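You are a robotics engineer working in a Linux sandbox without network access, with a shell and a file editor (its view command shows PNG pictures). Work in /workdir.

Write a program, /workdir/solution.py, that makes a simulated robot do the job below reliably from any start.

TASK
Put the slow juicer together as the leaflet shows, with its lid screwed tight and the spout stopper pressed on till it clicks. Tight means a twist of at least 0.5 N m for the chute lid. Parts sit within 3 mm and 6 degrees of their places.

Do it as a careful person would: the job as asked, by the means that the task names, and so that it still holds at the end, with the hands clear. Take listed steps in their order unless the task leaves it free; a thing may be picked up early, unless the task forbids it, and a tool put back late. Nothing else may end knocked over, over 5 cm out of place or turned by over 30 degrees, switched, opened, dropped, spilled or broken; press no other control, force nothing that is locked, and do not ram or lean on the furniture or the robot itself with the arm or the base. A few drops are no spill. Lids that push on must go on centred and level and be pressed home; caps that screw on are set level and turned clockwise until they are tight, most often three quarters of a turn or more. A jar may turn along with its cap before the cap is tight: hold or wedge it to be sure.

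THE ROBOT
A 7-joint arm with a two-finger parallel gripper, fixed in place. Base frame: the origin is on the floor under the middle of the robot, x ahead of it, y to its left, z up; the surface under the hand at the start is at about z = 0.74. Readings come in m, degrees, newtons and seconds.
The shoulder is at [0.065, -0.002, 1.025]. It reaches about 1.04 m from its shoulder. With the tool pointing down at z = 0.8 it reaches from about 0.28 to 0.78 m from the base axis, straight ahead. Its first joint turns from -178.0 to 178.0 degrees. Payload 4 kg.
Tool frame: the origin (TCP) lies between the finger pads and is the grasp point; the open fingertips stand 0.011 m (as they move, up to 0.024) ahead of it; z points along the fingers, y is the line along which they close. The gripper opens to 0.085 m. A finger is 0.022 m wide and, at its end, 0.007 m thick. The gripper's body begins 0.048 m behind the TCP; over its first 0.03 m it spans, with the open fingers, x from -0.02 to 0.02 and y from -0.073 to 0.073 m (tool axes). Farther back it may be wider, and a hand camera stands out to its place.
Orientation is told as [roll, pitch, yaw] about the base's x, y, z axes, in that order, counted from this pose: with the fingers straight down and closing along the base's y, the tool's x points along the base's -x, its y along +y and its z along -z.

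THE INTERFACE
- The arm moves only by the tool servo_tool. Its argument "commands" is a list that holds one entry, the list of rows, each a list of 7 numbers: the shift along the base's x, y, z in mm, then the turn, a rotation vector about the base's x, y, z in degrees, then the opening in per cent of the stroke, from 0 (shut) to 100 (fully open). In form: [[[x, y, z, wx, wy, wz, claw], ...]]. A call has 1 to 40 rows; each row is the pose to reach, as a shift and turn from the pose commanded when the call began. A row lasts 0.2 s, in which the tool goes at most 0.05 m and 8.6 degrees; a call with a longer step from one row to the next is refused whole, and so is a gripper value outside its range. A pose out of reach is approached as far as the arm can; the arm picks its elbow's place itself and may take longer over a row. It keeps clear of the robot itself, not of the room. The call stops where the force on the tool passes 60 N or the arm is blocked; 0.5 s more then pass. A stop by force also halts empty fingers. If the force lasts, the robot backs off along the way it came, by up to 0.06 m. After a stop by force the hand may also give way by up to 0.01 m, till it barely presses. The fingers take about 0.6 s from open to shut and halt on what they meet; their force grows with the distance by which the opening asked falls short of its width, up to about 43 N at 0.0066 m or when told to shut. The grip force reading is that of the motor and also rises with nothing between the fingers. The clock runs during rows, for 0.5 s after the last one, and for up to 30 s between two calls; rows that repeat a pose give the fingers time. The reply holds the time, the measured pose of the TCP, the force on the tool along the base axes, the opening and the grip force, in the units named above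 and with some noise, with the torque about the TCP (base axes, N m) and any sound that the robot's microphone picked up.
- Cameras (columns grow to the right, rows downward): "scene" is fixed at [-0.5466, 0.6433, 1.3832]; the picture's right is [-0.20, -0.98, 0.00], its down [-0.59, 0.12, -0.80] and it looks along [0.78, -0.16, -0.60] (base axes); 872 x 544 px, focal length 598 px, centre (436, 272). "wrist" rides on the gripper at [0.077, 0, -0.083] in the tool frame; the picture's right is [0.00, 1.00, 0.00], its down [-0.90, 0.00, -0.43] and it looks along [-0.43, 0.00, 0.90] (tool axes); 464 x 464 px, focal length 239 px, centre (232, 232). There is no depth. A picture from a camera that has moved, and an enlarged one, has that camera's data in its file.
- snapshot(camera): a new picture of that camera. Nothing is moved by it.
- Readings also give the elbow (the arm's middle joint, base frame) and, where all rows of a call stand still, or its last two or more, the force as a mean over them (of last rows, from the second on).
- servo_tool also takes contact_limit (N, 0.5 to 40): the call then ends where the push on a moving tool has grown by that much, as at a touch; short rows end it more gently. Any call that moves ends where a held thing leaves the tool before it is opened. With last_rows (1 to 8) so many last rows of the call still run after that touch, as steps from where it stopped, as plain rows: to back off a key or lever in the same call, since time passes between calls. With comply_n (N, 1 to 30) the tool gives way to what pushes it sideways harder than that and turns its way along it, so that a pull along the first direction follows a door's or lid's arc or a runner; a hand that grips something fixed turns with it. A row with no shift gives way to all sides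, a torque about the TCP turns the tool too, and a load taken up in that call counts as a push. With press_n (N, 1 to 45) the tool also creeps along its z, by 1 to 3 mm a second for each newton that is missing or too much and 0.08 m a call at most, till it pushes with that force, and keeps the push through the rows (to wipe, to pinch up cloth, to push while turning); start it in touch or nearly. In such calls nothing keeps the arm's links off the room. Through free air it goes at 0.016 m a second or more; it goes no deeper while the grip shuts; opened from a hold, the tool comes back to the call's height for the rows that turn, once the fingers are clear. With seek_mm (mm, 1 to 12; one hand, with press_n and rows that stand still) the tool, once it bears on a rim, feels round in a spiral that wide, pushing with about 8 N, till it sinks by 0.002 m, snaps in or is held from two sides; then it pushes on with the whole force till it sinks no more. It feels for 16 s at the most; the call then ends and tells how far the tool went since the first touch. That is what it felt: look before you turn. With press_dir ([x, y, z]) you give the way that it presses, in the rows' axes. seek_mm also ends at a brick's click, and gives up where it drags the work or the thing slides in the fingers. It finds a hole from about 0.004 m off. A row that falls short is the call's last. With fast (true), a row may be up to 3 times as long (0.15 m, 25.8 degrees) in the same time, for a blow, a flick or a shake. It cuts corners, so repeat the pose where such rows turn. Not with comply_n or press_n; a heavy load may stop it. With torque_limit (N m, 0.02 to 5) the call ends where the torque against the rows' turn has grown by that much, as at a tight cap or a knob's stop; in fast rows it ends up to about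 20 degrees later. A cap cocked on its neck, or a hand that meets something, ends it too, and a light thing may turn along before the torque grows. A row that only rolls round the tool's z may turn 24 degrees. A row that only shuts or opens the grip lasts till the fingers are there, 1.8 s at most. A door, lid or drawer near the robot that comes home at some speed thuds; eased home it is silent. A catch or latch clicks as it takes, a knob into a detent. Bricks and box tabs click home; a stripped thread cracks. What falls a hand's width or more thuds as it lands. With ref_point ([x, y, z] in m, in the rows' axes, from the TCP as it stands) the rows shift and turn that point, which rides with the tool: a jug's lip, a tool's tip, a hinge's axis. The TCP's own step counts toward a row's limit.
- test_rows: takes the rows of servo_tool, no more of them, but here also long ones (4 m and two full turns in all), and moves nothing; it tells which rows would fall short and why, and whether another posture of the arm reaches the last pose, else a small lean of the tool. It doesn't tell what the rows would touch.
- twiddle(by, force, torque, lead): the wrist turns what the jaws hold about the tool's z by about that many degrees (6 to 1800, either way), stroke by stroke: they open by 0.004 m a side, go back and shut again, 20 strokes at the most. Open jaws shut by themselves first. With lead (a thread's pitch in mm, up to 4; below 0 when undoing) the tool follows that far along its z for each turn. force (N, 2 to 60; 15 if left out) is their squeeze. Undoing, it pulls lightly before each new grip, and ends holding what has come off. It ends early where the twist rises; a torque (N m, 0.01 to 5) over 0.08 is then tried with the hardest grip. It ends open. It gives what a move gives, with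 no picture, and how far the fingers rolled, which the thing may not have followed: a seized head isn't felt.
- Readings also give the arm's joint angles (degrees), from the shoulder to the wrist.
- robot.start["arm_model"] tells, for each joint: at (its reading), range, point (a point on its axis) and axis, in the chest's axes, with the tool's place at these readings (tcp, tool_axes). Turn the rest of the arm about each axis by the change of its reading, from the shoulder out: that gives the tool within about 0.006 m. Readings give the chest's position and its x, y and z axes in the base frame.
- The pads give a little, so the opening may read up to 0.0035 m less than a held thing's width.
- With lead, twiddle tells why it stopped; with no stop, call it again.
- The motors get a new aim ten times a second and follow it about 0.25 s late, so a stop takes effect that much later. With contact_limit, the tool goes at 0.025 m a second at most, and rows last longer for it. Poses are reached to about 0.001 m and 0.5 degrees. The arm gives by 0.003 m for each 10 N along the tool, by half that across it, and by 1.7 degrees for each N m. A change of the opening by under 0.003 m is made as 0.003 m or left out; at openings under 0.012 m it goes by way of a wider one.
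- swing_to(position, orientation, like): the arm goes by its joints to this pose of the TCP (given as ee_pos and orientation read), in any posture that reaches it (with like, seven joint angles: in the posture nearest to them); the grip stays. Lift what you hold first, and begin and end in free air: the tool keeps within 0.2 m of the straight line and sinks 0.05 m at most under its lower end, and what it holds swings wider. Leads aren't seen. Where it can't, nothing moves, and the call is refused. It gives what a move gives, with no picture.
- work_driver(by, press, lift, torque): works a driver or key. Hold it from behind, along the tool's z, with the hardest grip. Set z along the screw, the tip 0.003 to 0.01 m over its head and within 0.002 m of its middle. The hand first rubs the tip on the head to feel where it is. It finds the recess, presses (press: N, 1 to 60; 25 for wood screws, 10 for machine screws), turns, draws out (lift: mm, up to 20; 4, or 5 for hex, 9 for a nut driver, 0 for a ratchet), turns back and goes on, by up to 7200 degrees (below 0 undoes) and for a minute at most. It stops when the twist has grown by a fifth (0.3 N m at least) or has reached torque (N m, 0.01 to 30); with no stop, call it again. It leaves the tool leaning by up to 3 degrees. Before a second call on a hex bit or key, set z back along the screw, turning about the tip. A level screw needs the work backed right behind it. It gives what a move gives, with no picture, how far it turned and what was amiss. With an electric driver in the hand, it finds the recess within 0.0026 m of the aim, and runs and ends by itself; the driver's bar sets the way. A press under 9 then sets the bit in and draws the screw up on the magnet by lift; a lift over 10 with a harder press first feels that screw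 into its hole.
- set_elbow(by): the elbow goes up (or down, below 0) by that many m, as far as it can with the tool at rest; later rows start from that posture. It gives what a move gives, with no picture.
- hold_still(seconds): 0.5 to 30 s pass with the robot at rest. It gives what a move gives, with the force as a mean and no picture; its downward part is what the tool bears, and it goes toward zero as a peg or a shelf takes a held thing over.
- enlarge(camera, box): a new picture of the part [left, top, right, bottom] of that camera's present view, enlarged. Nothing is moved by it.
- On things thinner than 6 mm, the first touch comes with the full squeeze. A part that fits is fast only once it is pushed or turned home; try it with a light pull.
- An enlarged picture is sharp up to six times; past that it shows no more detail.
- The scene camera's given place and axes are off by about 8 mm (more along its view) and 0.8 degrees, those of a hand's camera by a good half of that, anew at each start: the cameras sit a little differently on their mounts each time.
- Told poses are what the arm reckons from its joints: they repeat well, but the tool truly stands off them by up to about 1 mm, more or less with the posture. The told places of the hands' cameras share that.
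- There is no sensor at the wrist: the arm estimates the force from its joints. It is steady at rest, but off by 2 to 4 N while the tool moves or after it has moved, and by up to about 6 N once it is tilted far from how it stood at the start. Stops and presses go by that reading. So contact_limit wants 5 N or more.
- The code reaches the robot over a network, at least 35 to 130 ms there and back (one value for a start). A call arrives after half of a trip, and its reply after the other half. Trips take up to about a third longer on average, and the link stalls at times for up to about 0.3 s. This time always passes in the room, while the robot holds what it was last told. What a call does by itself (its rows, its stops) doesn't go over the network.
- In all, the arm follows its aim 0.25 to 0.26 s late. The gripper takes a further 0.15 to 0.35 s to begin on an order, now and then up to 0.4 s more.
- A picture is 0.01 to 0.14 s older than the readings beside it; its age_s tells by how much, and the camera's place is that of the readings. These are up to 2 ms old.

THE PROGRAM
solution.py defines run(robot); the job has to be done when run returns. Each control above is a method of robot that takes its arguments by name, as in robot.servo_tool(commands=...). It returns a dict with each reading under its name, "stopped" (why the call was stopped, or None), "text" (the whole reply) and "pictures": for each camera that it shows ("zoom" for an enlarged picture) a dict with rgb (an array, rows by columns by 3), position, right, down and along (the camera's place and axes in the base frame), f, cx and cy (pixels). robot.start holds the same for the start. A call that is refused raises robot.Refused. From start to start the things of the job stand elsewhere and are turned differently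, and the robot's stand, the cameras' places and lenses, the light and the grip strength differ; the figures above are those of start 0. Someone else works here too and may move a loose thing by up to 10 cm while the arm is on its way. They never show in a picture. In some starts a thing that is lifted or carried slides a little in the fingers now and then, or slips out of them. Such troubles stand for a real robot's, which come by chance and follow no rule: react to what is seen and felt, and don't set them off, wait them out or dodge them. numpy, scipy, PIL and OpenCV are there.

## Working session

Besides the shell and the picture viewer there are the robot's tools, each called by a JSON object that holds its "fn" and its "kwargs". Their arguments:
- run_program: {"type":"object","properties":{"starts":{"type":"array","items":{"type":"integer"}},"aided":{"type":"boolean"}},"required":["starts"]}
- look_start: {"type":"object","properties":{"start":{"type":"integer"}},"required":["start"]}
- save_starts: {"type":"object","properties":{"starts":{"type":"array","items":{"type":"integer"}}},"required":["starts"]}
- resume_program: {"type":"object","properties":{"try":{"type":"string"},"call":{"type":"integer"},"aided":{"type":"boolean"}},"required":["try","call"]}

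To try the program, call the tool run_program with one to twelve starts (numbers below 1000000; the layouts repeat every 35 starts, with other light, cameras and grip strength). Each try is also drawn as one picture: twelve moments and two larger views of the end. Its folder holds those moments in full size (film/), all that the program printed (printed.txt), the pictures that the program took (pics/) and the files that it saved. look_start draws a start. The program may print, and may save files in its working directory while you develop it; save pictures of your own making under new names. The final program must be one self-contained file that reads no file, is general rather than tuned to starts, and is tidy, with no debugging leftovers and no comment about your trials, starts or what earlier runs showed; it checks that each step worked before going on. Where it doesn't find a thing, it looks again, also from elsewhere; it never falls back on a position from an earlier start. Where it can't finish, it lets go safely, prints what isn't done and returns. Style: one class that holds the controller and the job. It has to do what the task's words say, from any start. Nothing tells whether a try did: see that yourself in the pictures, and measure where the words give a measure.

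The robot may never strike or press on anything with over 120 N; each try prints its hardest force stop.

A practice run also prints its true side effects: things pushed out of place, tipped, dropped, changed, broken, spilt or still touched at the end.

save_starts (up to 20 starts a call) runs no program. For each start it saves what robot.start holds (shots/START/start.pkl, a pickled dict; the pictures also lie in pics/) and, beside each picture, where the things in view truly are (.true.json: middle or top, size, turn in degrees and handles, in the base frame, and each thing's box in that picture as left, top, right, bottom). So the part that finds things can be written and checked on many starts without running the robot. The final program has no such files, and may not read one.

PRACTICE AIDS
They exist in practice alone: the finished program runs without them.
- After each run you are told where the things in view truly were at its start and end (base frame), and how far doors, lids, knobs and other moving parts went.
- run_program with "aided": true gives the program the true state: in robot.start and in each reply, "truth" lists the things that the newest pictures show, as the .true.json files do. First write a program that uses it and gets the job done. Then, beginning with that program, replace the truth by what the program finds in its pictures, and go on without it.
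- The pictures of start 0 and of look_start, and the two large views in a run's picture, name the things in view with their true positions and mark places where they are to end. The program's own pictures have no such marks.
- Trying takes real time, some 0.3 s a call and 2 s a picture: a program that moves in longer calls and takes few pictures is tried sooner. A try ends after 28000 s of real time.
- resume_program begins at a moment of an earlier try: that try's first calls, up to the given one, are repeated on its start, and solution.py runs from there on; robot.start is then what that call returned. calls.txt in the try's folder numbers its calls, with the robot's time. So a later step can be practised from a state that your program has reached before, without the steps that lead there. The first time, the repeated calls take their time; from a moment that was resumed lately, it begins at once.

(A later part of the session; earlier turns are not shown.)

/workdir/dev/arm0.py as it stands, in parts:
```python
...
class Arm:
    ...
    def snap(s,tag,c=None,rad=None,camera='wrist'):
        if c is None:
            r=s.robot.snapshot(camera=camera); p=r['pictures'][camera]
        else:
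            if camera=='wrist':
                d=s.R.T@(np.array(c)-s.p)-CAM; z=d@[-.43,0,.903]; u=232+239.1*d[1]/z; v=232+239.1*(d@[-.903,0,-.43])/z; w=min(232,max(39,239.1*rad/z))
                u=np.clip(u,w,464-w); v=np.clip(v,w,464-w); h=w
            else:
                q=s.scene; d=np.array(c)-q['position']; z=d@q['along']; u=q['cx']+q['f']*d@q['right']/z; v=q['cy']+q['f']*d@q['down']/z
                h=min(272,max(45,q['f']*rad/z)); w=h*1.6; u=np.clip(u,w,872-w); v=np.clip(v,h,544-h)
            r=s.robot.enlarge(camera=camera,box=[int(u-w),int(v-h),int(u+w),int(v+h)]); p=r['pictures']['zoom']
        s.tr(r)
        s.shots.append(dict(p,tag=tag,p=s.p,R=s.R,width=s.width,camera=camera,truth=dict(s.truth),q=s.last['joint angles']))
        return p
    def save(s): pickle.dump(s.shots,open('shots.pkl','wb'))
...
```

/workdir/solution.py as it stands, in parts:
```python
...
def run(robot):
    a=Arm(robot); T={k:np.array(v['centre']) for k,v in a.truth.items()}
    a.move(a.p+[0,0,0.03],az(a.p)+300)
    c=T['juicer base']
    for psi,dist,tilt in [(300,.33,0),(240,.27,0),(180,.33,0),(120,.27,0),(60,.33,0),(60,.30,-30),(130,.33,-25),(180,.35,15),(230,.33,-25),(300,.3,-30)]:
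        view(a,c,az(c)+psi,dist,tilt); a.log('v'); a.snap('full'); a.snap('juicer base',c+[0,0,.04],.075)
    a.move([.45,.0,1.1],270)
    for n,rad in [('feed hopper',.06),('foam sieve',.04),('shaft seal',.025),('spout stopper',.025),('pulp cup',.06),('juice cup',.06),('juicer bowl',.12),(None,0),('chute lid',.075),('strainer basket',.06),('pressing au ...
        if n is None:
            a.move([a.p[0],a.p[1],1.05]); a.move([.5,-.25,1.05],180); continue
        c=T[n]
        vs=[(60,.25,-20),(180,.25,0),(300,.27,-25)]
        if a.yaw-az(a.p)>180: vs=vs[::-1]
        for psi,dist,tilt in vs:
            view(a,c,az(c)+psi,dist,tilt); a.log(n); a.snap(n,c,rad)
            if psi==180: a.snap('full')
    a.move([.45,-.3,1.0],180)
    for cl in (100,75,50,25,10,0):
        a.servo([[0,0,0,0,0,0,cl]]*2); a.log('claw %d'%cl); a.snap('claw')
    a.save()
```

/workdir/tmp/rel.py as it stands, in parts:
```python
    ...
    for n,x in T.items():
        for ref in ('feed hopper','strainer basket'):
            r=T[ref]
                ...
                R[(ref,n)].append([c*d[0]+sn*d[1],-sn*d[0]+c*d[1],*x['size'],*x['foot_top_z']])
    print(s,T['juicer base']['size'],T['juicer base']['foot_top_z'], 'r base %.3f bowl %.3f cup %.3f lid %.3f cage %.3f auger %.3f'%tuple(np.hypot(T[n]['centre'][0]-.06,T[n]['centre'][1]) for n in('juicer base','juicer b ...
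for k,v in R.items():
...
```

View /workdir/tmp/a.png

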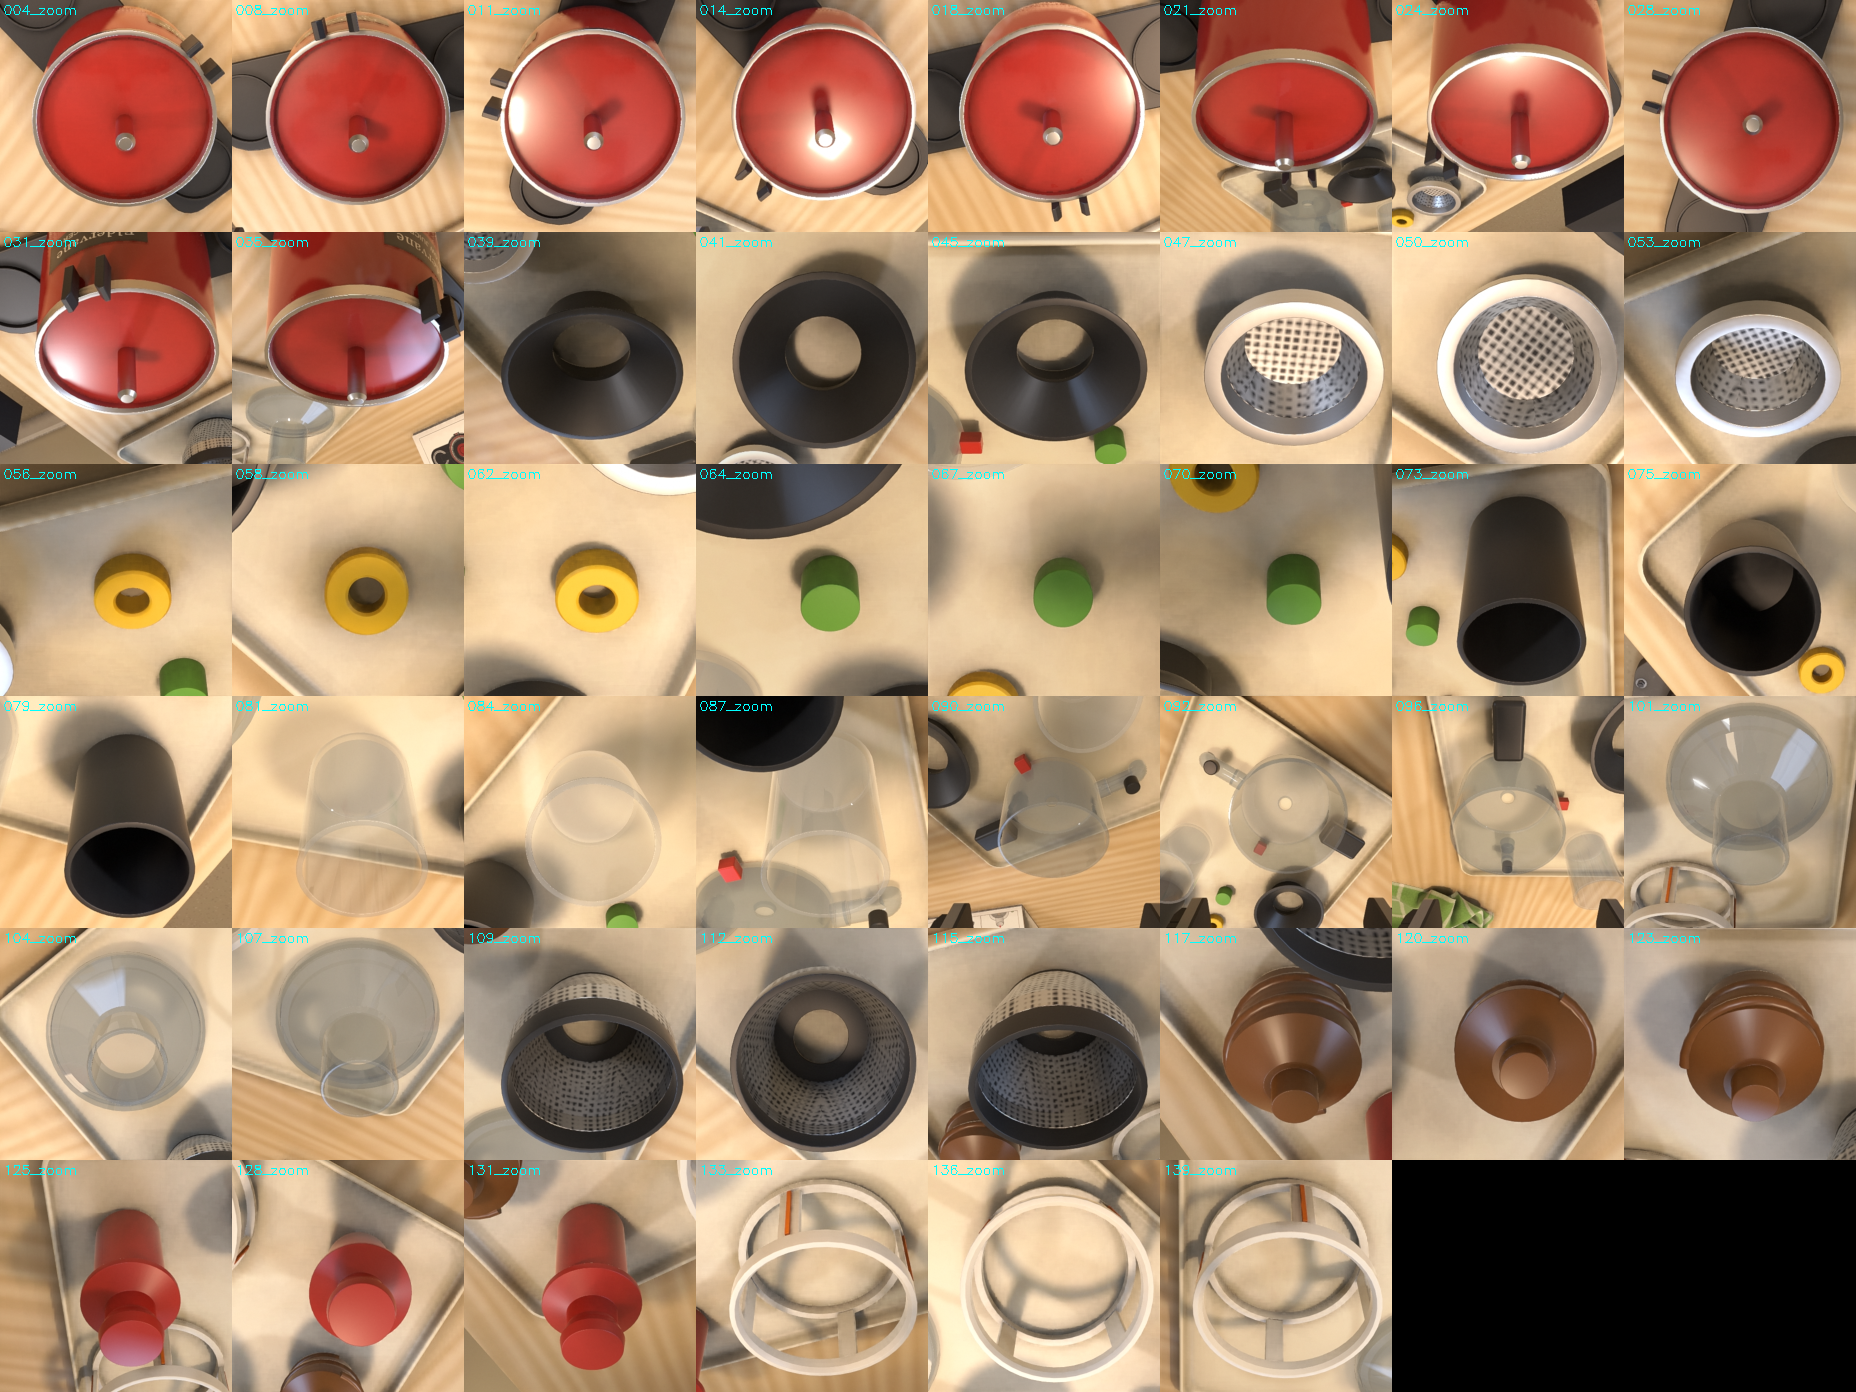

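View /workdir/tmp/b.png

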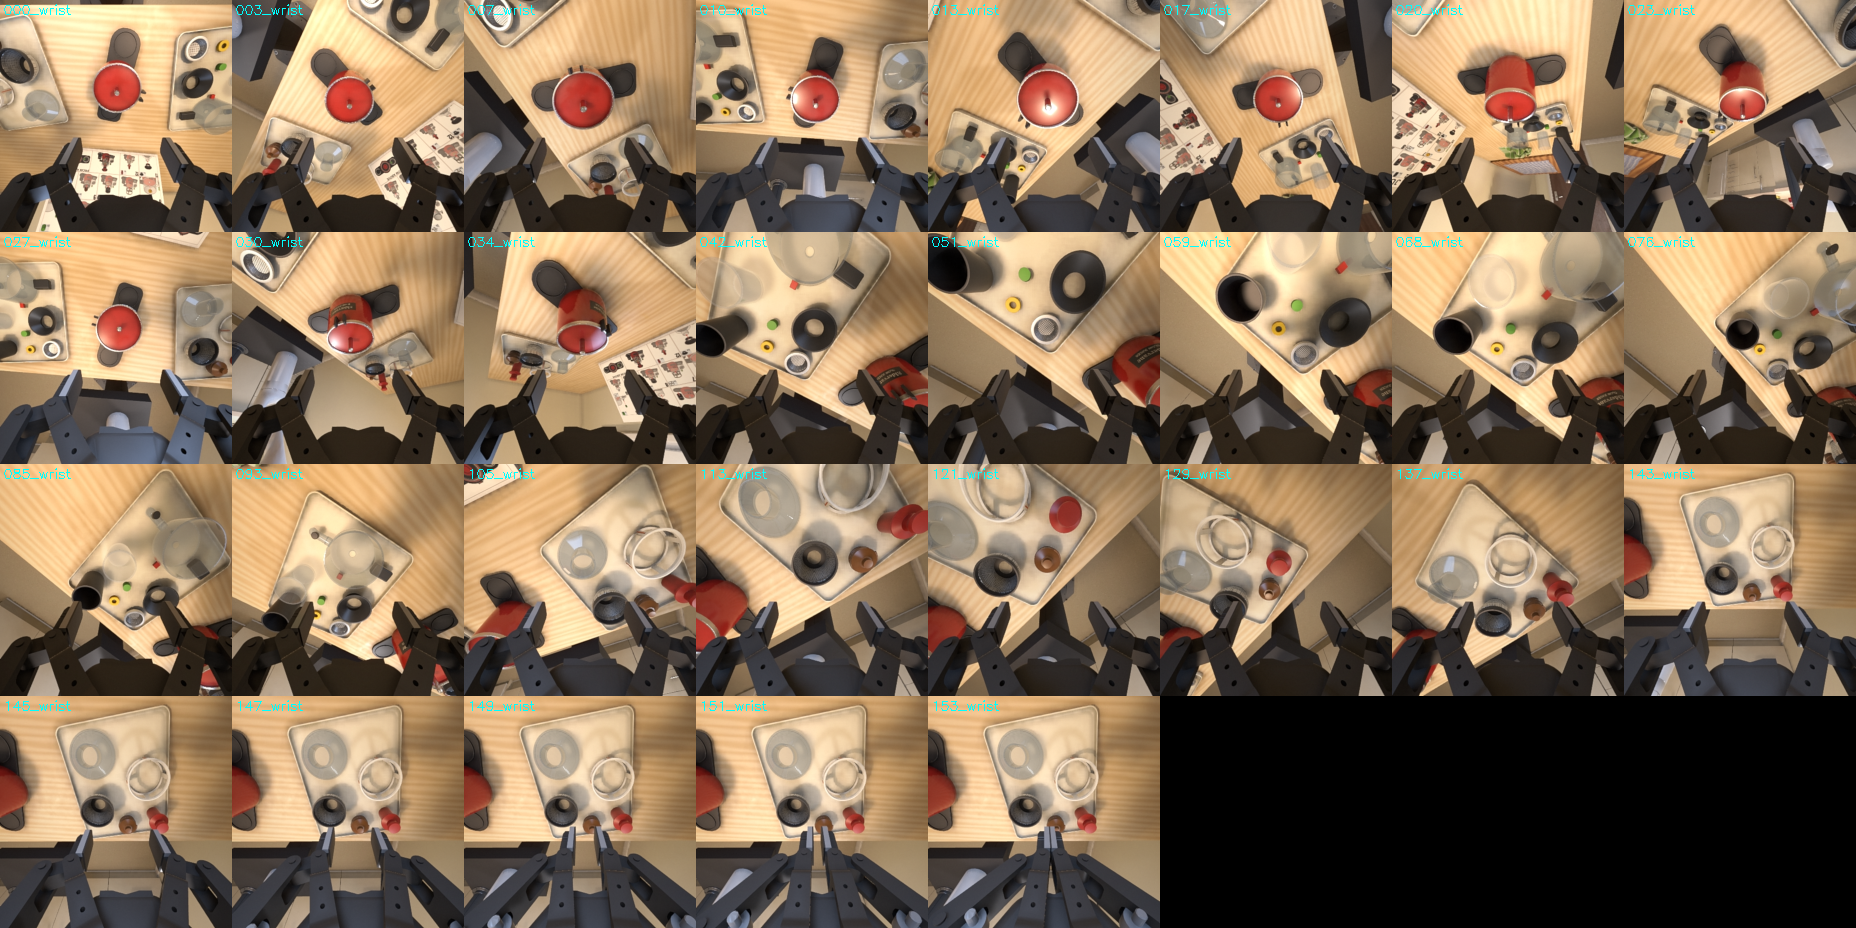

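```bash
cd /workdir && cat > dev/meas.py <<'EOF'
import numpy as np, pickle, cv2
from scipy.spatial.transform import Rotation as Rot
from scipy.optimize import least_squares
from scipy import ndimage as ndi
np.set_printoptions(precision=4,suppress=True,linewidth=200)
def cam(s,m):
    A=np.stack([s['right'],s['down'],s['along']],1); u,_,vt=np.linalg.svd(A); A=u@vt
    return s['position']+A@m[:3], A@Rot.from_rotvec(m[3:6]).as_matrix()
def proj(s,m,P):
    C,A=cam(s,m); d=(P-C)@A; n=d[...,:2]/d[...,2:]
    if len(m)>6: n=n*(1+m[6]+m[7]*(n**2).sum(-1,keepdims=True))
    return n*s['f']+[s['cx']-.5,s['cy']-.5]+(m[8:10] if len(m)>8 else 0)
def circ(c,r,z,n=90):
    t=np.arange(n)*2*np.pi/n
    return np.stack([c[0]+r*np.cos(t),c[1]+r*np.sin(t),z+0*t],-1)
def samp(im,uv):
    sh=uv.shape[:-1]; uv=uv.reshape(-1,sh[-1],2).astype(np.float32)
    return cv2.remap(im,uv,None,cv2.INTER_LINEAR,borderMode=cv2.BORDER_REPLICATE).reshape(*sh,-1)
def edges(s,uv,rng):
    t=np.roll(uv,-1,0)-np.roll(uv,1,0); n=np.stack([t[:,1],-t[:,0]],1); n/=np.linalg.norm(n,axis=1)[:,None]
    im=cv2.GaussianBlur(s['rgb'].astype(np.float32),(0,0),.7)
    k=np.arange(-rng-.5,rng+.51,.25)
    pr=samp(im,uv[:,None]+k[None,:,None]*n[:,None])
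    g=np.linalg.norm(pr[:,4:]-pr[:,:-4],axis=-1); k=k[2:-2]
    g=ndi.gaussian_filter1d(g,2,axis=1)
    i=g.argmax(1); ok=(i>0)&(i<len(k)-1)&(uv.min(1)>3)&(uv.max(1)<460)
    return uv+k[i][:,None]*n,n,g.max(1)*ok
EOF
cat > tmp/cal.py <<'EOF'
import sys; sys.path.insert(0,'dev')
from meas import *
S=pickle.load(open('runs/004_start15/shots.pkl','rb'))
T={k:np.array(v['centre']) for k,v in S[-1]['truth'].items()}
obs=[]
for s in S:
    if s['tag'] not in('full','shaft seal','spout stopper'): continue
    h=cv2.cvtColor(s['rgb'],cv2.COLOR_RGB2HSV)
    for n,mk in(('shaft seal',(h[...,0]>18)&(h[...,0]<30)&(h[...,1]>170)),('spout stopper',(h[...,0]>35)&(h[...,0]<70)&(h[...,1]>100))):
        uv=proj(s,np.zeros(6),T[n]); k,l,st,ce=cv2.connectedComponentsWithStats(mk.astype(np.uint8))
        for i in range(1,k):
            if st[i,4]>50 and np.linalg.norm(ce[i]-uv)<s['f']*.06 and 20<uv.min() and uv.max()<440: obs.append((s,T[n],ce[i]))
r=least_squares(lambda m:np.concatenate([(proj(s,m,P)-uv)*239/s['f'] for s,P,uv in obs]),np.zeros(6),loss='soft_l1')
print(len(obs),r.x,np.abs(r.fun).mean())
m=r.x
C={'feed hopper':(.047,.784),'pulp cup':(.0315,.829),'strainer basket':(.045,.81),'spout stopper':(.0105,.762),'shaft seal':(.015,.755),'foam sieve':(.0315,.768),'wiper cage':(.05,.802)}
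names=list(C)
for extra in (0,1,2):
  x=np.concatenate([m,[0,0,0,0]]+[[*T[n][:2],*C[n]] for n in names])
  for rng in (8,5,3,2.5,2.5):
    O=[]
    for s in S:
        if s['tag'] in C:
            i=names.index(s['tag']); q=x[10+4*i:14+4*i]
            e,n,g=edges(s,proj(s,x[:10],circ(q,q[2],q[3])),rng)
            ok=g>(25 if i<3 else 10)
            O.append((s,i,e[ok],n[ok],ok))
    def res(x,split=False):
        o=[]
        for s,i,e,n,ok in O:
            q=x[10+4*i:14+4*i]; o.append(((proj(s,x[:10],circ(q,q[2],q[3]))[ok]-e)*n).sum(1))
        if split: return o
        return np.concatenate(o+[x[6:8]*(1e6 if extra<2 else 1),x[8:10]*(1e4 if extra<1 else .1)])
    r=least_squares(res,x,loss='cauchy',f_scale=rng/4,x_scale=np.r_[[1e-3]*8,1,1,[1e-3]*(len(x)-10)]); x=r.x
  print(x[:10],np.median(np.abs(r.fun)))
  for i,n in enumerate(names): print(n,(x[10+4*i:12+4*i]-T[n][:2])*1000,x[12+4*i:14+4*i])
  print(np.array([np.median(np.abs(o)) for o in res(x,True)]))
  if extra==0: np.save('tmp/m15.npy',x[:6])
EOF
python tmp/cal.py
```

```text
28 [-0.0056 -0.0017 -0.0151 -0.0003 -0.0006 -0.0002] 0.45951198789901654
[-0.0107 -0.0018 -0.0217 -0.0023  0.0216 -0.0176 -0.     -0.      0.      0.    ] 0.25437844699648704
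feed hopper [-0.0225  0.4048] [0.0477 0.7827]
pulp cup [-0.7702  0.8242] [0.0322 0.8283]
strainer basket [0.8074 0.2926] [0.046 0.809]
spout stopper [0.1283 0.7427] [0.0107 0.7608]
shaft seal [0.3938 0.3593] [0.0154 0.7537]
foam sieve [ 0.4107 -0.1984] [0.0321 0.767 ]
wiper cage [ 0.2224 -0.3547] [0.052  0.8013]
[0.2213 0.8614 0.2862 0.5267 0.4675 0.2616 0.2438 0.2375 0.2428 0.245  0.3751 0.2523 0.2419 0.2606 0.2429 0.2421 0.2524 0.5032 0.51   0.4904 0.2413]
[-0.01   -0.0019 -0.0223 -0.0059  0.0202 -0.0169 -0.      0.      1.9262  3.7853] 0.24556589445499494
feed hopper [0.0763 0.3481] [0.0478 0.7824]
pulp cup [-0.7091  0.8157] [0.0323 0.8282]
strainer basket [0.8764 0.2997] [0.0461 0.8087]
spout stopper [0.1063 0.7002] [0.0107 0.7611]
shaft seal [0.369 0.305] [0.0154 0.754 ]
foam sieve [ 0.3884 -0.2497] [0.0322 0.7673]
wiper cage [ 0.2412 -0.4493] [0.0521 0.801 ]
[0.2476 0.2545 0.257  0.4982 0.4427 0.2497 0.243  0.2391 0.2341 0.2406 0.273  0.2437 0.2351 0.2574 0.2197 0.2313 0.239  0.9863 0.2401 0.2502 0.0128]
[-0.0101 -0.0018 -0.0224 -0.0067  0.0203 -0.0171 -0.0058 -0.005   1.9307  3.9058] 0.24704273204107371
feed hopper [0.0761 0.3554] [0.0481 0.7825]
pulp cup [-0.7257  0.824 ] [0.0325 0.8284]
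strainer basket [0.882  0.3028] [0.0464 0.8089]
spout stopper [0.1018 0.7041] [0.0108 0.7611]
shaft seal [0.3684 0.3122] [0.0155 0.754 ]
foam sieve [ 0.3828 -0.2449] [0.0324 0.7674]
wiper cage [ 0.2454 -0.4477] [0.0525 0.8012]
[0.248  0.277  0.265  0.4926 0.29   0.2443 0.2218 0.0427 0.2384 0.2505 0.2815 0.2222 0.2437 0.2581 0.0412 0.025  0.2282 0.7882 0.2476 0.2512 0.0138]
```

```bash
cd /workdir && cat > tmp/cal2.py <<'EOF'
import sys; sys.path.insert(0,'dev')
from meas import *
S=pickle.load(open('runs/004_start15/shots.pkl','rb'))
T={k:np.array(v['centre']) for k,v in S[-1]['truth'].items()}
m=np.array([-0.0056,-0.0017,-0.0151,0,0,0])
C={'feed hopper':(.047,.784),'pulp cup':(.0315,.829),'strainer basket':(.045,.81),'spout stopper':(.0105,.762),'shaft seal':(.015,.755),'foam sieve':(.0315,.768),'wiper cage':(.051,.802)}
names=list(C)
for extra in (0,1,2):
  x=np.concatenate([m,[0,0,0,0]]+[[*T[n][:2],*C[n]] for n in names])
  for rng in (5,4,3,2,1.5,1.5,1.5):
    O=[]
    for s in S:
      for i,nm in enumerate(names):
        if s['tag'] in (nm,'full'):
            q=x[10+4*i:14+4*i]
            uv=proj(s,x[:10],circ(q,q[2],q[3]))
            if s['tag']=='full' and (uv.min()<0 or uv[:,0].max()>463 or uv[:,1].max()>275): continue
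            e,n,g=edges(s,uv,rng*(1 if s['tag']=='full' else 1.5))
            ok=g>(25 if i<3 else 10)
            O.append((s,i,e[ok],n[ok],ok))
    def res(x,split=False):
        o=[]
        for s,i,e,n,ok in O:
            q=x[10+4*i:14+4*i]; o.append(((proj(s,x[:10],circ(q,q[2],q[3]))[ok]-e)*n).sum(1))
        if split: return o
        return np.concatenate(o+[x[6:8]*(1e6 if extra<2 else 1),x[8:10]*(1e4 if extra<1 else .1)])
    r=least_squares(res,x,loss='cauchy',f_scale=max(.6,rng/4),x_scale=np.r_[[1e-3]*8,1,1,[1e-3]*(len(x)-10)]); x=r.x
  print(len(O),x[:10],np.median(np.abs(r.fun)))
  for i,n in enumerate(names): print(n,(x[10+4*i:12+4*i]-T[n][:2])*1000,x[12+4*i:14+4*i])
  print(np.array([np.median(np.abs(o)) for o in res(x,True)]).round(2))
  if extra==0: np.save('tmp/m15.npy',x[:6])
EOF
python tmp/cal2.py
```

```text
67 [-0.0053 -0.0028 -0.0159 -0.0035 -0.0012  0.0012 -0.     -0.      0.     -0.    ] 0.25122603109373715
feed hopper [0.0117 0.1802] [0.0463 0.7832]
pulp cup [-0.5511  0.5368] [0.0314 0.8281]
strainer basket [0.57   0.1817] [0.0448 0.809 ]
spout stopper [0.1353 0.595 ] [0.0104 0.7614]
shaft seal [0.3632 0.1835] [0.015  0.7544]
foam sieve [ 0.3721 -0.416 ] [0.0314 0.7674]
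wiper cage [ 0.0837 -0.329 ] [0.0508 0.8014]
[0.25 0.5  0.01 0.26 0.5  0.24 0.25 0.25 0.26 0.25 0.25 0.25 0.49 0.5  0.24 0.49 0.26 0.51 0.25 0.25 0.51 0.49 0.24 0.24 0.25 0.47 0.93 0.24 0.24 0.24 0.25 0.24 0.56 0.77 0.01 0.25 0.24 0.25 0.5
 0.25 0.26 0.25 0.23 0.25 0.25 0.25 0.25 1.02 0.25 0.48 0.25 0.25 0.24 0.25 0.26 0.25 0.25 0.24 0.23 0.38 0.49 0.5  0.25 0.24 0.74 0.25 0.24]
67 [-0.0054 -0.0027 -0.0157 -0.0026 -0.0009  0.0014 -0.     -0.      0.1054 -0.153 ] 0.25072168319871013
feed hopper [-0.0472  0.1886] [0.0463 0.7831]
pulp cup [-0.5643  0.546 ] [0.0314 0.828 ]
strainer basket [0.5785 0.1826] [0.0448 0.8089]
spout stopper [0.1208 0.5964] [0.0104 0.7613]
shaft seal [0.3679 0.2008] [0.015  0.7543]
foam sieve [ 0.3844 -0.3976] [0.0313 0.7673]
wiper cage [ 0.0877 -0.3191] [0.0508 0.8013]
[0.24 0.51 0.02 0.26 0.49 0.24 0.25 0.25 0.25 0.26 0.25 0.25 0.25 0.49 0.24 0.49 0.26 0.5  0.23 0.25 0.29 0.48 0.02 0.   0.25 0.46 0.78 0.25 0.02 0.01 0.25 0.25 0.69 0.77 0.24 0.24 0.01 0.25 0.25
 0.25 0.25 0.25 0.25 0.24 0.25 0.25 0.25 0.97 0.48 0.49 0.24 0.25 0.01 0.25 0.26 0.25 0.25 0.24 0.23 0.26 0.45 0.51 0.25 0.25 0.75 0.25 0.25]
67 [-0.0056 -0.0029 -0.0145 -0.0029 -0.0002  0.0014 -0.0038 -0.0016  0.1411 -0.1346] 0.25078635923456494
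feed hopper [-0.0585  0.2173] [0.0463 0.783 ]
pulp cup [-0.5549  0.5393] [0.0313 0.8279]
strainer basket [0.6138 0.1693] [0.0447 0.8089]
spout stopper [0.128  0.6107] [0.0104 0.7612]
shaft seal [0.3762 0.2147] [0.0149 0.7542]
foam sieve [ 0.4137 -0.3748] [0.0313 0.7672]
wiper cage [ 0.1041 -0.3199] [0.0507 0.8012]
[0.24 0.25 0.26 0.26 0.49 0.24 0.25 0.24 0.25 0.25 0.25 0.5  0.25 0.49 0.49 0.25 0.25 0.51 0.24 0.25 0.29 0.51 0.01 0.24 0.25 0.4  0.61 0.26 0.02 0.24 0.25 0.25 0.75 0.78 0.24 0.23 0.24 0.24 0.5
 0.25 0.23 0.26 0.26 0.25 0.23 0.25 0.25 0.98 0.24 0.25 0.01 0.25 0.24 0.25 0.28 0.25 0.25 0.24 0.23 0.26 0.48 0.5  0.26 0.24 0.73 0.25 0.25]
```

```bash
cd /workdir && python -c "import matplotlib; print(matplotlib.__version__)"; cat > tmp/rz.py <<'EOF'
import sys; sys.path.insert(0,'dev')
from meas import *
S=pickle.load(open('runs/004_start15/shots.pkl','rb'))
T={k:np.array(v['centre']) for k,v in S[-1]['truth'].items()}
m=np.load('tmp/m15.npy')
def tens(s):
    im=cv2.GaussianBlur(np.sqrt(s['rgb'].astype(np.float32)+5)*16,(0,0),.8)
    gx,gy=cv2.Sobel(im,5,1,0)/8,cv2.Sobel(im,5,0,1)/8
    a,b,c=(gx*gx).sum(2),(gx*gy).sum(2),(gy*gy).sum(2)
    return np.dstack([a-c,2*b,a+c])
def score(s,c,r,z):
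    t=np.arange(120)*2*np.pi/120
    P=np.stack(np.broadcast_arrays(c[...,0,None]+r[...,None]*np.cos(t),c[...,1,None]+r[...,None]*np.sin(t),z[...,None]+0*t),-1)
    uv=proj(s,m,P); tt=np.roll(uv,-1,-2)-np.roll(uv,1,-2); tt/=np.linalg.norm(tt,axis=-1,keepdims=True)
    if 'T' not in s: s['T']=tens(s)
    G=samp(s['T'],uv); al=-(G[...,0]*(tt[...,0]**2-tt[...,1]**2)+G[...,1]*2*tt[...,0]*tt[...,1])/(G[...,2]+1e-6)
    g=np.sqrt(G[...,2])
    return (np.clip(al,0,1)**16*np.log1p(g/2)).mean(-1)
seed={'juicer base':(.0605,.86),'juice cup':(.0315,.8283),'pulp cup':(.0315,.8283),'foam sieve':(.0315,.7674),'juicer bowl':(.055,.8183),'shaft seal':(.015,.7544),'wiper cage':(.0508,.8014),'strainer basket':(.045,.809),'pressing auger':(.008,.8033),'feed hopper':(.0463,.7832),'fruit pusher':(.016,.838),'spout stopper':(.0104,.7614),'chute lid':(.0245,.8233)}
out=[];cs={}
for n,(r0,z0) in seed.items():
    V=[s for s in S if s['tag']==n]; c=T[n][:2].copy()
    y=np.radians(S[-1]['truth'][n]['yaw']); ey=np.array([-np.sin(y),np.cos(y)])
    if n=='juicer bowl': c=c+ey*.007
    if n=='juicer base': c=c+ey*.004
    x=np.r_[c,r0,z0]
    for st,k in((.001,5),(.0004,3),(.00015,3)):
        g=np.stack(np.meshgrid(*[np.arange(-k,k+1)*st]*4),-1).reshape(-1,4)+x
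        sc=sum(score(s,g[:,:2],g[:,2],g[:,3]) for s in V); x=g[sc.argmax()]
    print(n,x,(x[:2]-T[n][:2])*1000); cs[n]=x[:2]
    zb=.74 if 'base' in n else .7434
    rr=np.arange(.003,.068,.00025); zz=np.arange(-.005,.1,.00025)+(.06 if 'base' in n else 0)
    M=np.array([np.prod([score(s,x[:2],rr,np.array(zb+z))+.02 for s in V],0)**(1/len(V)) for z in zz])
    pk=(M==ndi.maximum_filter(M,7)); I=sorted(zip(M[pk],*np.nonzero(pk)),reverse=True)[:9]
    print('   ',' '.join(f'({rr[j]*1e3:.1f},{zz[i]*1e3:.1f}:{v:.2f})' for v,i,j in I))
    im=cv2.applyColorMap((255*np.sqrt(M/M.max()))[::-1].astype(np.uint8),cv2.COLORMAP_INFERNO); cv2.putText(im,n,(5,15),0,.5,(255,255,255)); out.append(im)
pickle.dump(cs,open('tmp/c15.pkl','wb'))
out.append(out[0]*0)
cv2.imwrite('tmp/a.png',np.vstack([np.hstack(out[:7]),np.hstack(out[7:])]))
EOF
time python tmp/rz.py
```

```text
juicer base [0.4457 0.0321 0.058  0.8624] [-0.3498 -1.8975]
    (58.0,122.5:2.10) (56.5,119.5:1.67) (61.0,122.3:1.63) (57.5,118.0:1.58) (61.3,115.5:1.37) (59.8,112.8:1.29) (6.0,151.3:1.27) (4.0,154.5:1.10) (56.8,109.3:0.89)
juice cup [0.436  0.434  0.0316 0.8282] [0. 0.]
    (31.5,84.8:0.71) (28.5,84.8:0.60) (29.8,1.0:0.48) (27.0,4.3:0.47) (30.0,82.5:0.32) (31.5,82.0:0.29) (28.0,0.3:0.25) (30.5,87.8:0.24) (30.3,10.5:0.23)
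pulp cup [0.3394 0.4255 0.0285 0.8281] [-0.6   0.55]
    (28.5,84.8:2.49) (31.5,84.5:2.33) (31.5,81.8:1.11) (27.8,87.5:1.05) (30.0,2.0:0.69) (28.8,-1.0:0.66) (28.0,80.3:0.62) (36.3,80.3:0.30) (31.3,73.3:0.29)
foam sieve [0.3513 0.2616 0.0255 0.7672] [ 0.35 -0.4 ]
    (25.5,23.8:2.39) (31.3,24.0:1.73) (31.8,17.0:1.09) (29.8,13.5:0.70) (24.3,16.5:0.64) (30.5,18.8:0.61) (27.8,18.5:0.59) (28.8,20.3:0.55) (26.5,28.5:0.54)
juicer bowl [0.5542 0.3663 0.0554 0.8183] [ 7.2117 -0.6683]
    (55.5,75.0:1.15) (7.0,4.0:0.73) (52.3,6.0:0.43) (55.3,2.8:0.42) (8.8,-0.2:0.40) (51.8,2.8:0.37) (48.3,11.3:0.34) (53.8,-1.0:0.32) (54.8,-3.0:0.32)
shaft seal [0.3424 0.3432 0.015  0.7542] [0.4  0.15]
    (6.5,11.0:2.07) (15.0,10.8:1.88) (15.0,1.0:0.93) (17.0,4.0:0.43) (6.8,1.0:0.42) (11.5,-4.2:0.37) (12.5,-2.7:0.36) (9.8,6.3:0.30) (8.5,18.3:0.29)
wiper cage [ 0.477  -0.3734  0.0507  0.8014] [ 0.  -0.4]
    (50.8,58.0:1.82) (46.0,7.8:1.50) (50.8,8.0:1.25) (48.0,58.0:1.22) (46.0,55.0:1.19) (45.8,49.0:0.95) (50.5,2.5:0.84) (46.8,61.5:0.82) (50.3,-1.2:0.81)
strainer basket [ 0.3956 -0.2448  0.0447  0.809 ] [0.6  0.15]
    (44.8,65.8:2.10) (41.8,65.8:1.57) (44.8,63.0:1.10) (41.8,52.8:1.05) (43.5,50.5:1.05) (40.8,69.0:0.94) (16.5,2.5:0.84) (44.5,52.3:0.69) (29.8,1.5:0.68)
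pressing auger [ 0.3354 -0.3306  0.0089  0.8032] [ 0.4 -0.6]
    (27.0,38.0:1.55) (8.8,59.8:1.17) (29.0,33.0:0.80) (12.0,48.5:0.72) (28.5,30.3:0.60) (26.5,16.8:0.48) (26.0,14.0:0.48) (28.0,27.3:0.47) (27.5,24.0:0.45)
feed hopper [0.446  0.2792 0.0466 0.783 ] [0.   0.15]
    (46.5,39.5:2.17) (43.0,40.0:1.57) (21.0,16.8:1.50) (43.3,42.5:0.90) (27.3,-1.2:0.65) (44.5,36.8:0.62) (24.5,2.0:0.59) (26.3,-3.0:0.52) (19.5,7.8:0.44)
fruit pusher [ 0.3666 -0.4114  0.0148  0.8392] [-0.4  0.6]
    (26.0,66.0:1.57) (15.0,95.8:1.49) (16.0,90.3:0.55) (13.3,71.5:0.53) (19.8,3.5:0.46) (10.5,68.3:0.25) (21.8,4.5:0.25) (23.0,6.8:0.23) (23.5,7.8:0.22)
spout stopper [0.399  0.3574 0.0104 0.7614] [0.   0.45]
    (10.3,18.0:1.90) (10.5,0.5:0.91) (13.8,14.0:0.34) (10.5,11.3:0.24) (14.3,5.8:0.24) (9.5,-4.5:0.22) (10.5,7.0:0.21) (10.5,5.0:0.20) (6.8,-4.8:0.17)
chute lid [ 0.5309 -0.2347  0.0233  0.8233] [-0.15  0.25]
    (58.5,14.3:1.13) (56.3,10.0:0.70) (21.0,28.3:0.69) (60.0,1.8:0.67) (60.3,6.8:0.62) (23.5,80.0:0.62) (61.3,5.5:0.62) (57.8,-3.5:0.55) (57.3,-0.2:0.54)Traceback (most recent call last):
  File "<string>", line 1, in <module>
    import matplotlib; print(matplotlib.__version__)
    ^^^^^^^^^^^^^^^^^
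ModuleNotFoundError: No module named 'matplotlib'

real	0m49.633s
user	0m48.356s
sys	0m1.792s
```

View /workdir/tmp/a.png

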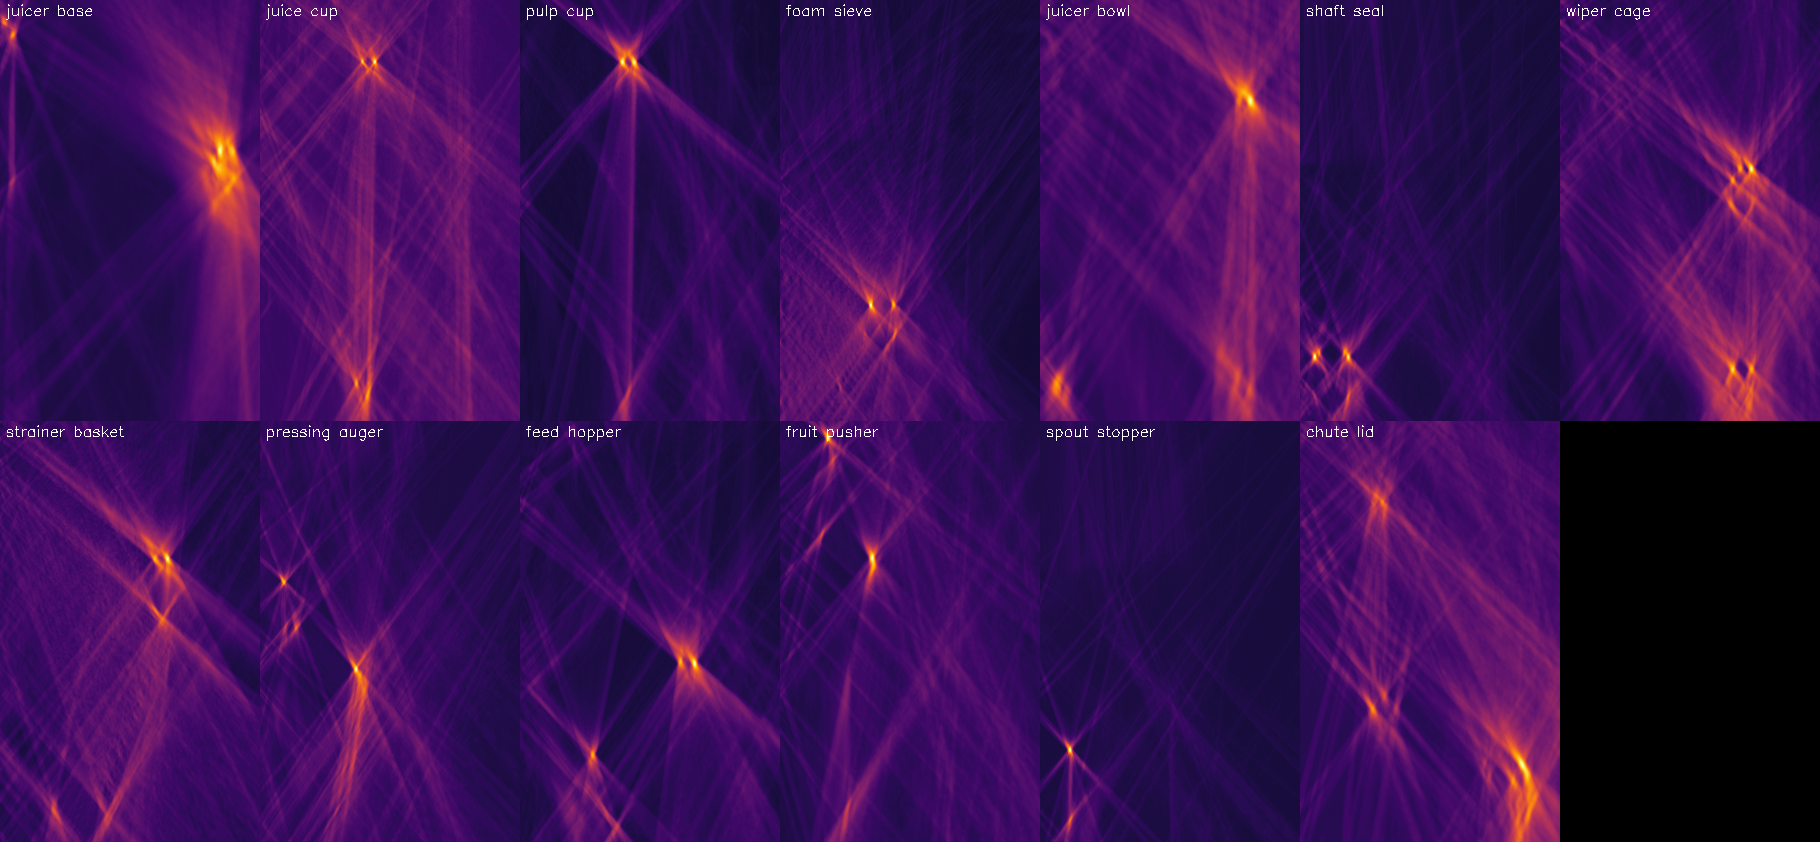

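```bash
cd /workdir && cat > tmp/ortho.py <<'EOF'
import sys; sys.path.insert(0,'dev')
from meas import *
S=pickle.load(open('runs/004_start15/shots.pkl','rb'))
m=np.load('tmp/m15.npy'); cs=pickle.load(open('tmp/c15.pkl','rb'))
def ortho(s,c,yaw,z,xr,yr,k=5):
    x,y=np.meshgrid(np.arange(xr[0],xr[1],1/k),np.arange(yr[1],yr[0],-1/k)); a=np.radians(yaw)
    P=np.stack([c[0]+(x*np.cos(a)-y*np.sin(a))/1e3,c[1]+(x*np.sin(a)+y*np.cos(a))/1e3,z+0*x],-1)
    im=samp(s['rgb'],proj(s,m,P)); im=(255*(im/255.)**.6).astype(np.uint8)[:,:,::-1].copy()
    for gx in range(-200,200,10):
        for gy in range(-200,200,10):
            u,v=int((gx-xr[0])*k),int((yr[1]-gy)*k); cv2.circle(im,(u,v),2 if gx%50==0 and gy%50==0 else 1,(255,255,0) if gx%50 and gy%50 else (255,0,0),-1)
    return im
V=[s for s in S if s['tag']=='full']
cv2.imwrite('tmp/a.png',np.vstack([np.hstack([ortho(V[i],cs['juicer base'],167,.748,(-160,160),(-60,60),3) for i in r]) for r in ((0,1),(2,3),(5,6),(8,9))]))
V=[s for s in S if s['tag']=='juicer bowl']
cv2.imwrite('tmp/b.png',np.hstack([cv2.resize(s['rgb'][:,:,::-1],None,fx=1.4,fy=1.4,interpolation=cv2.INTER_CUBIC) for s in V]))
EOF
python tmp/ortho.py
```

```text
(no output)
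```

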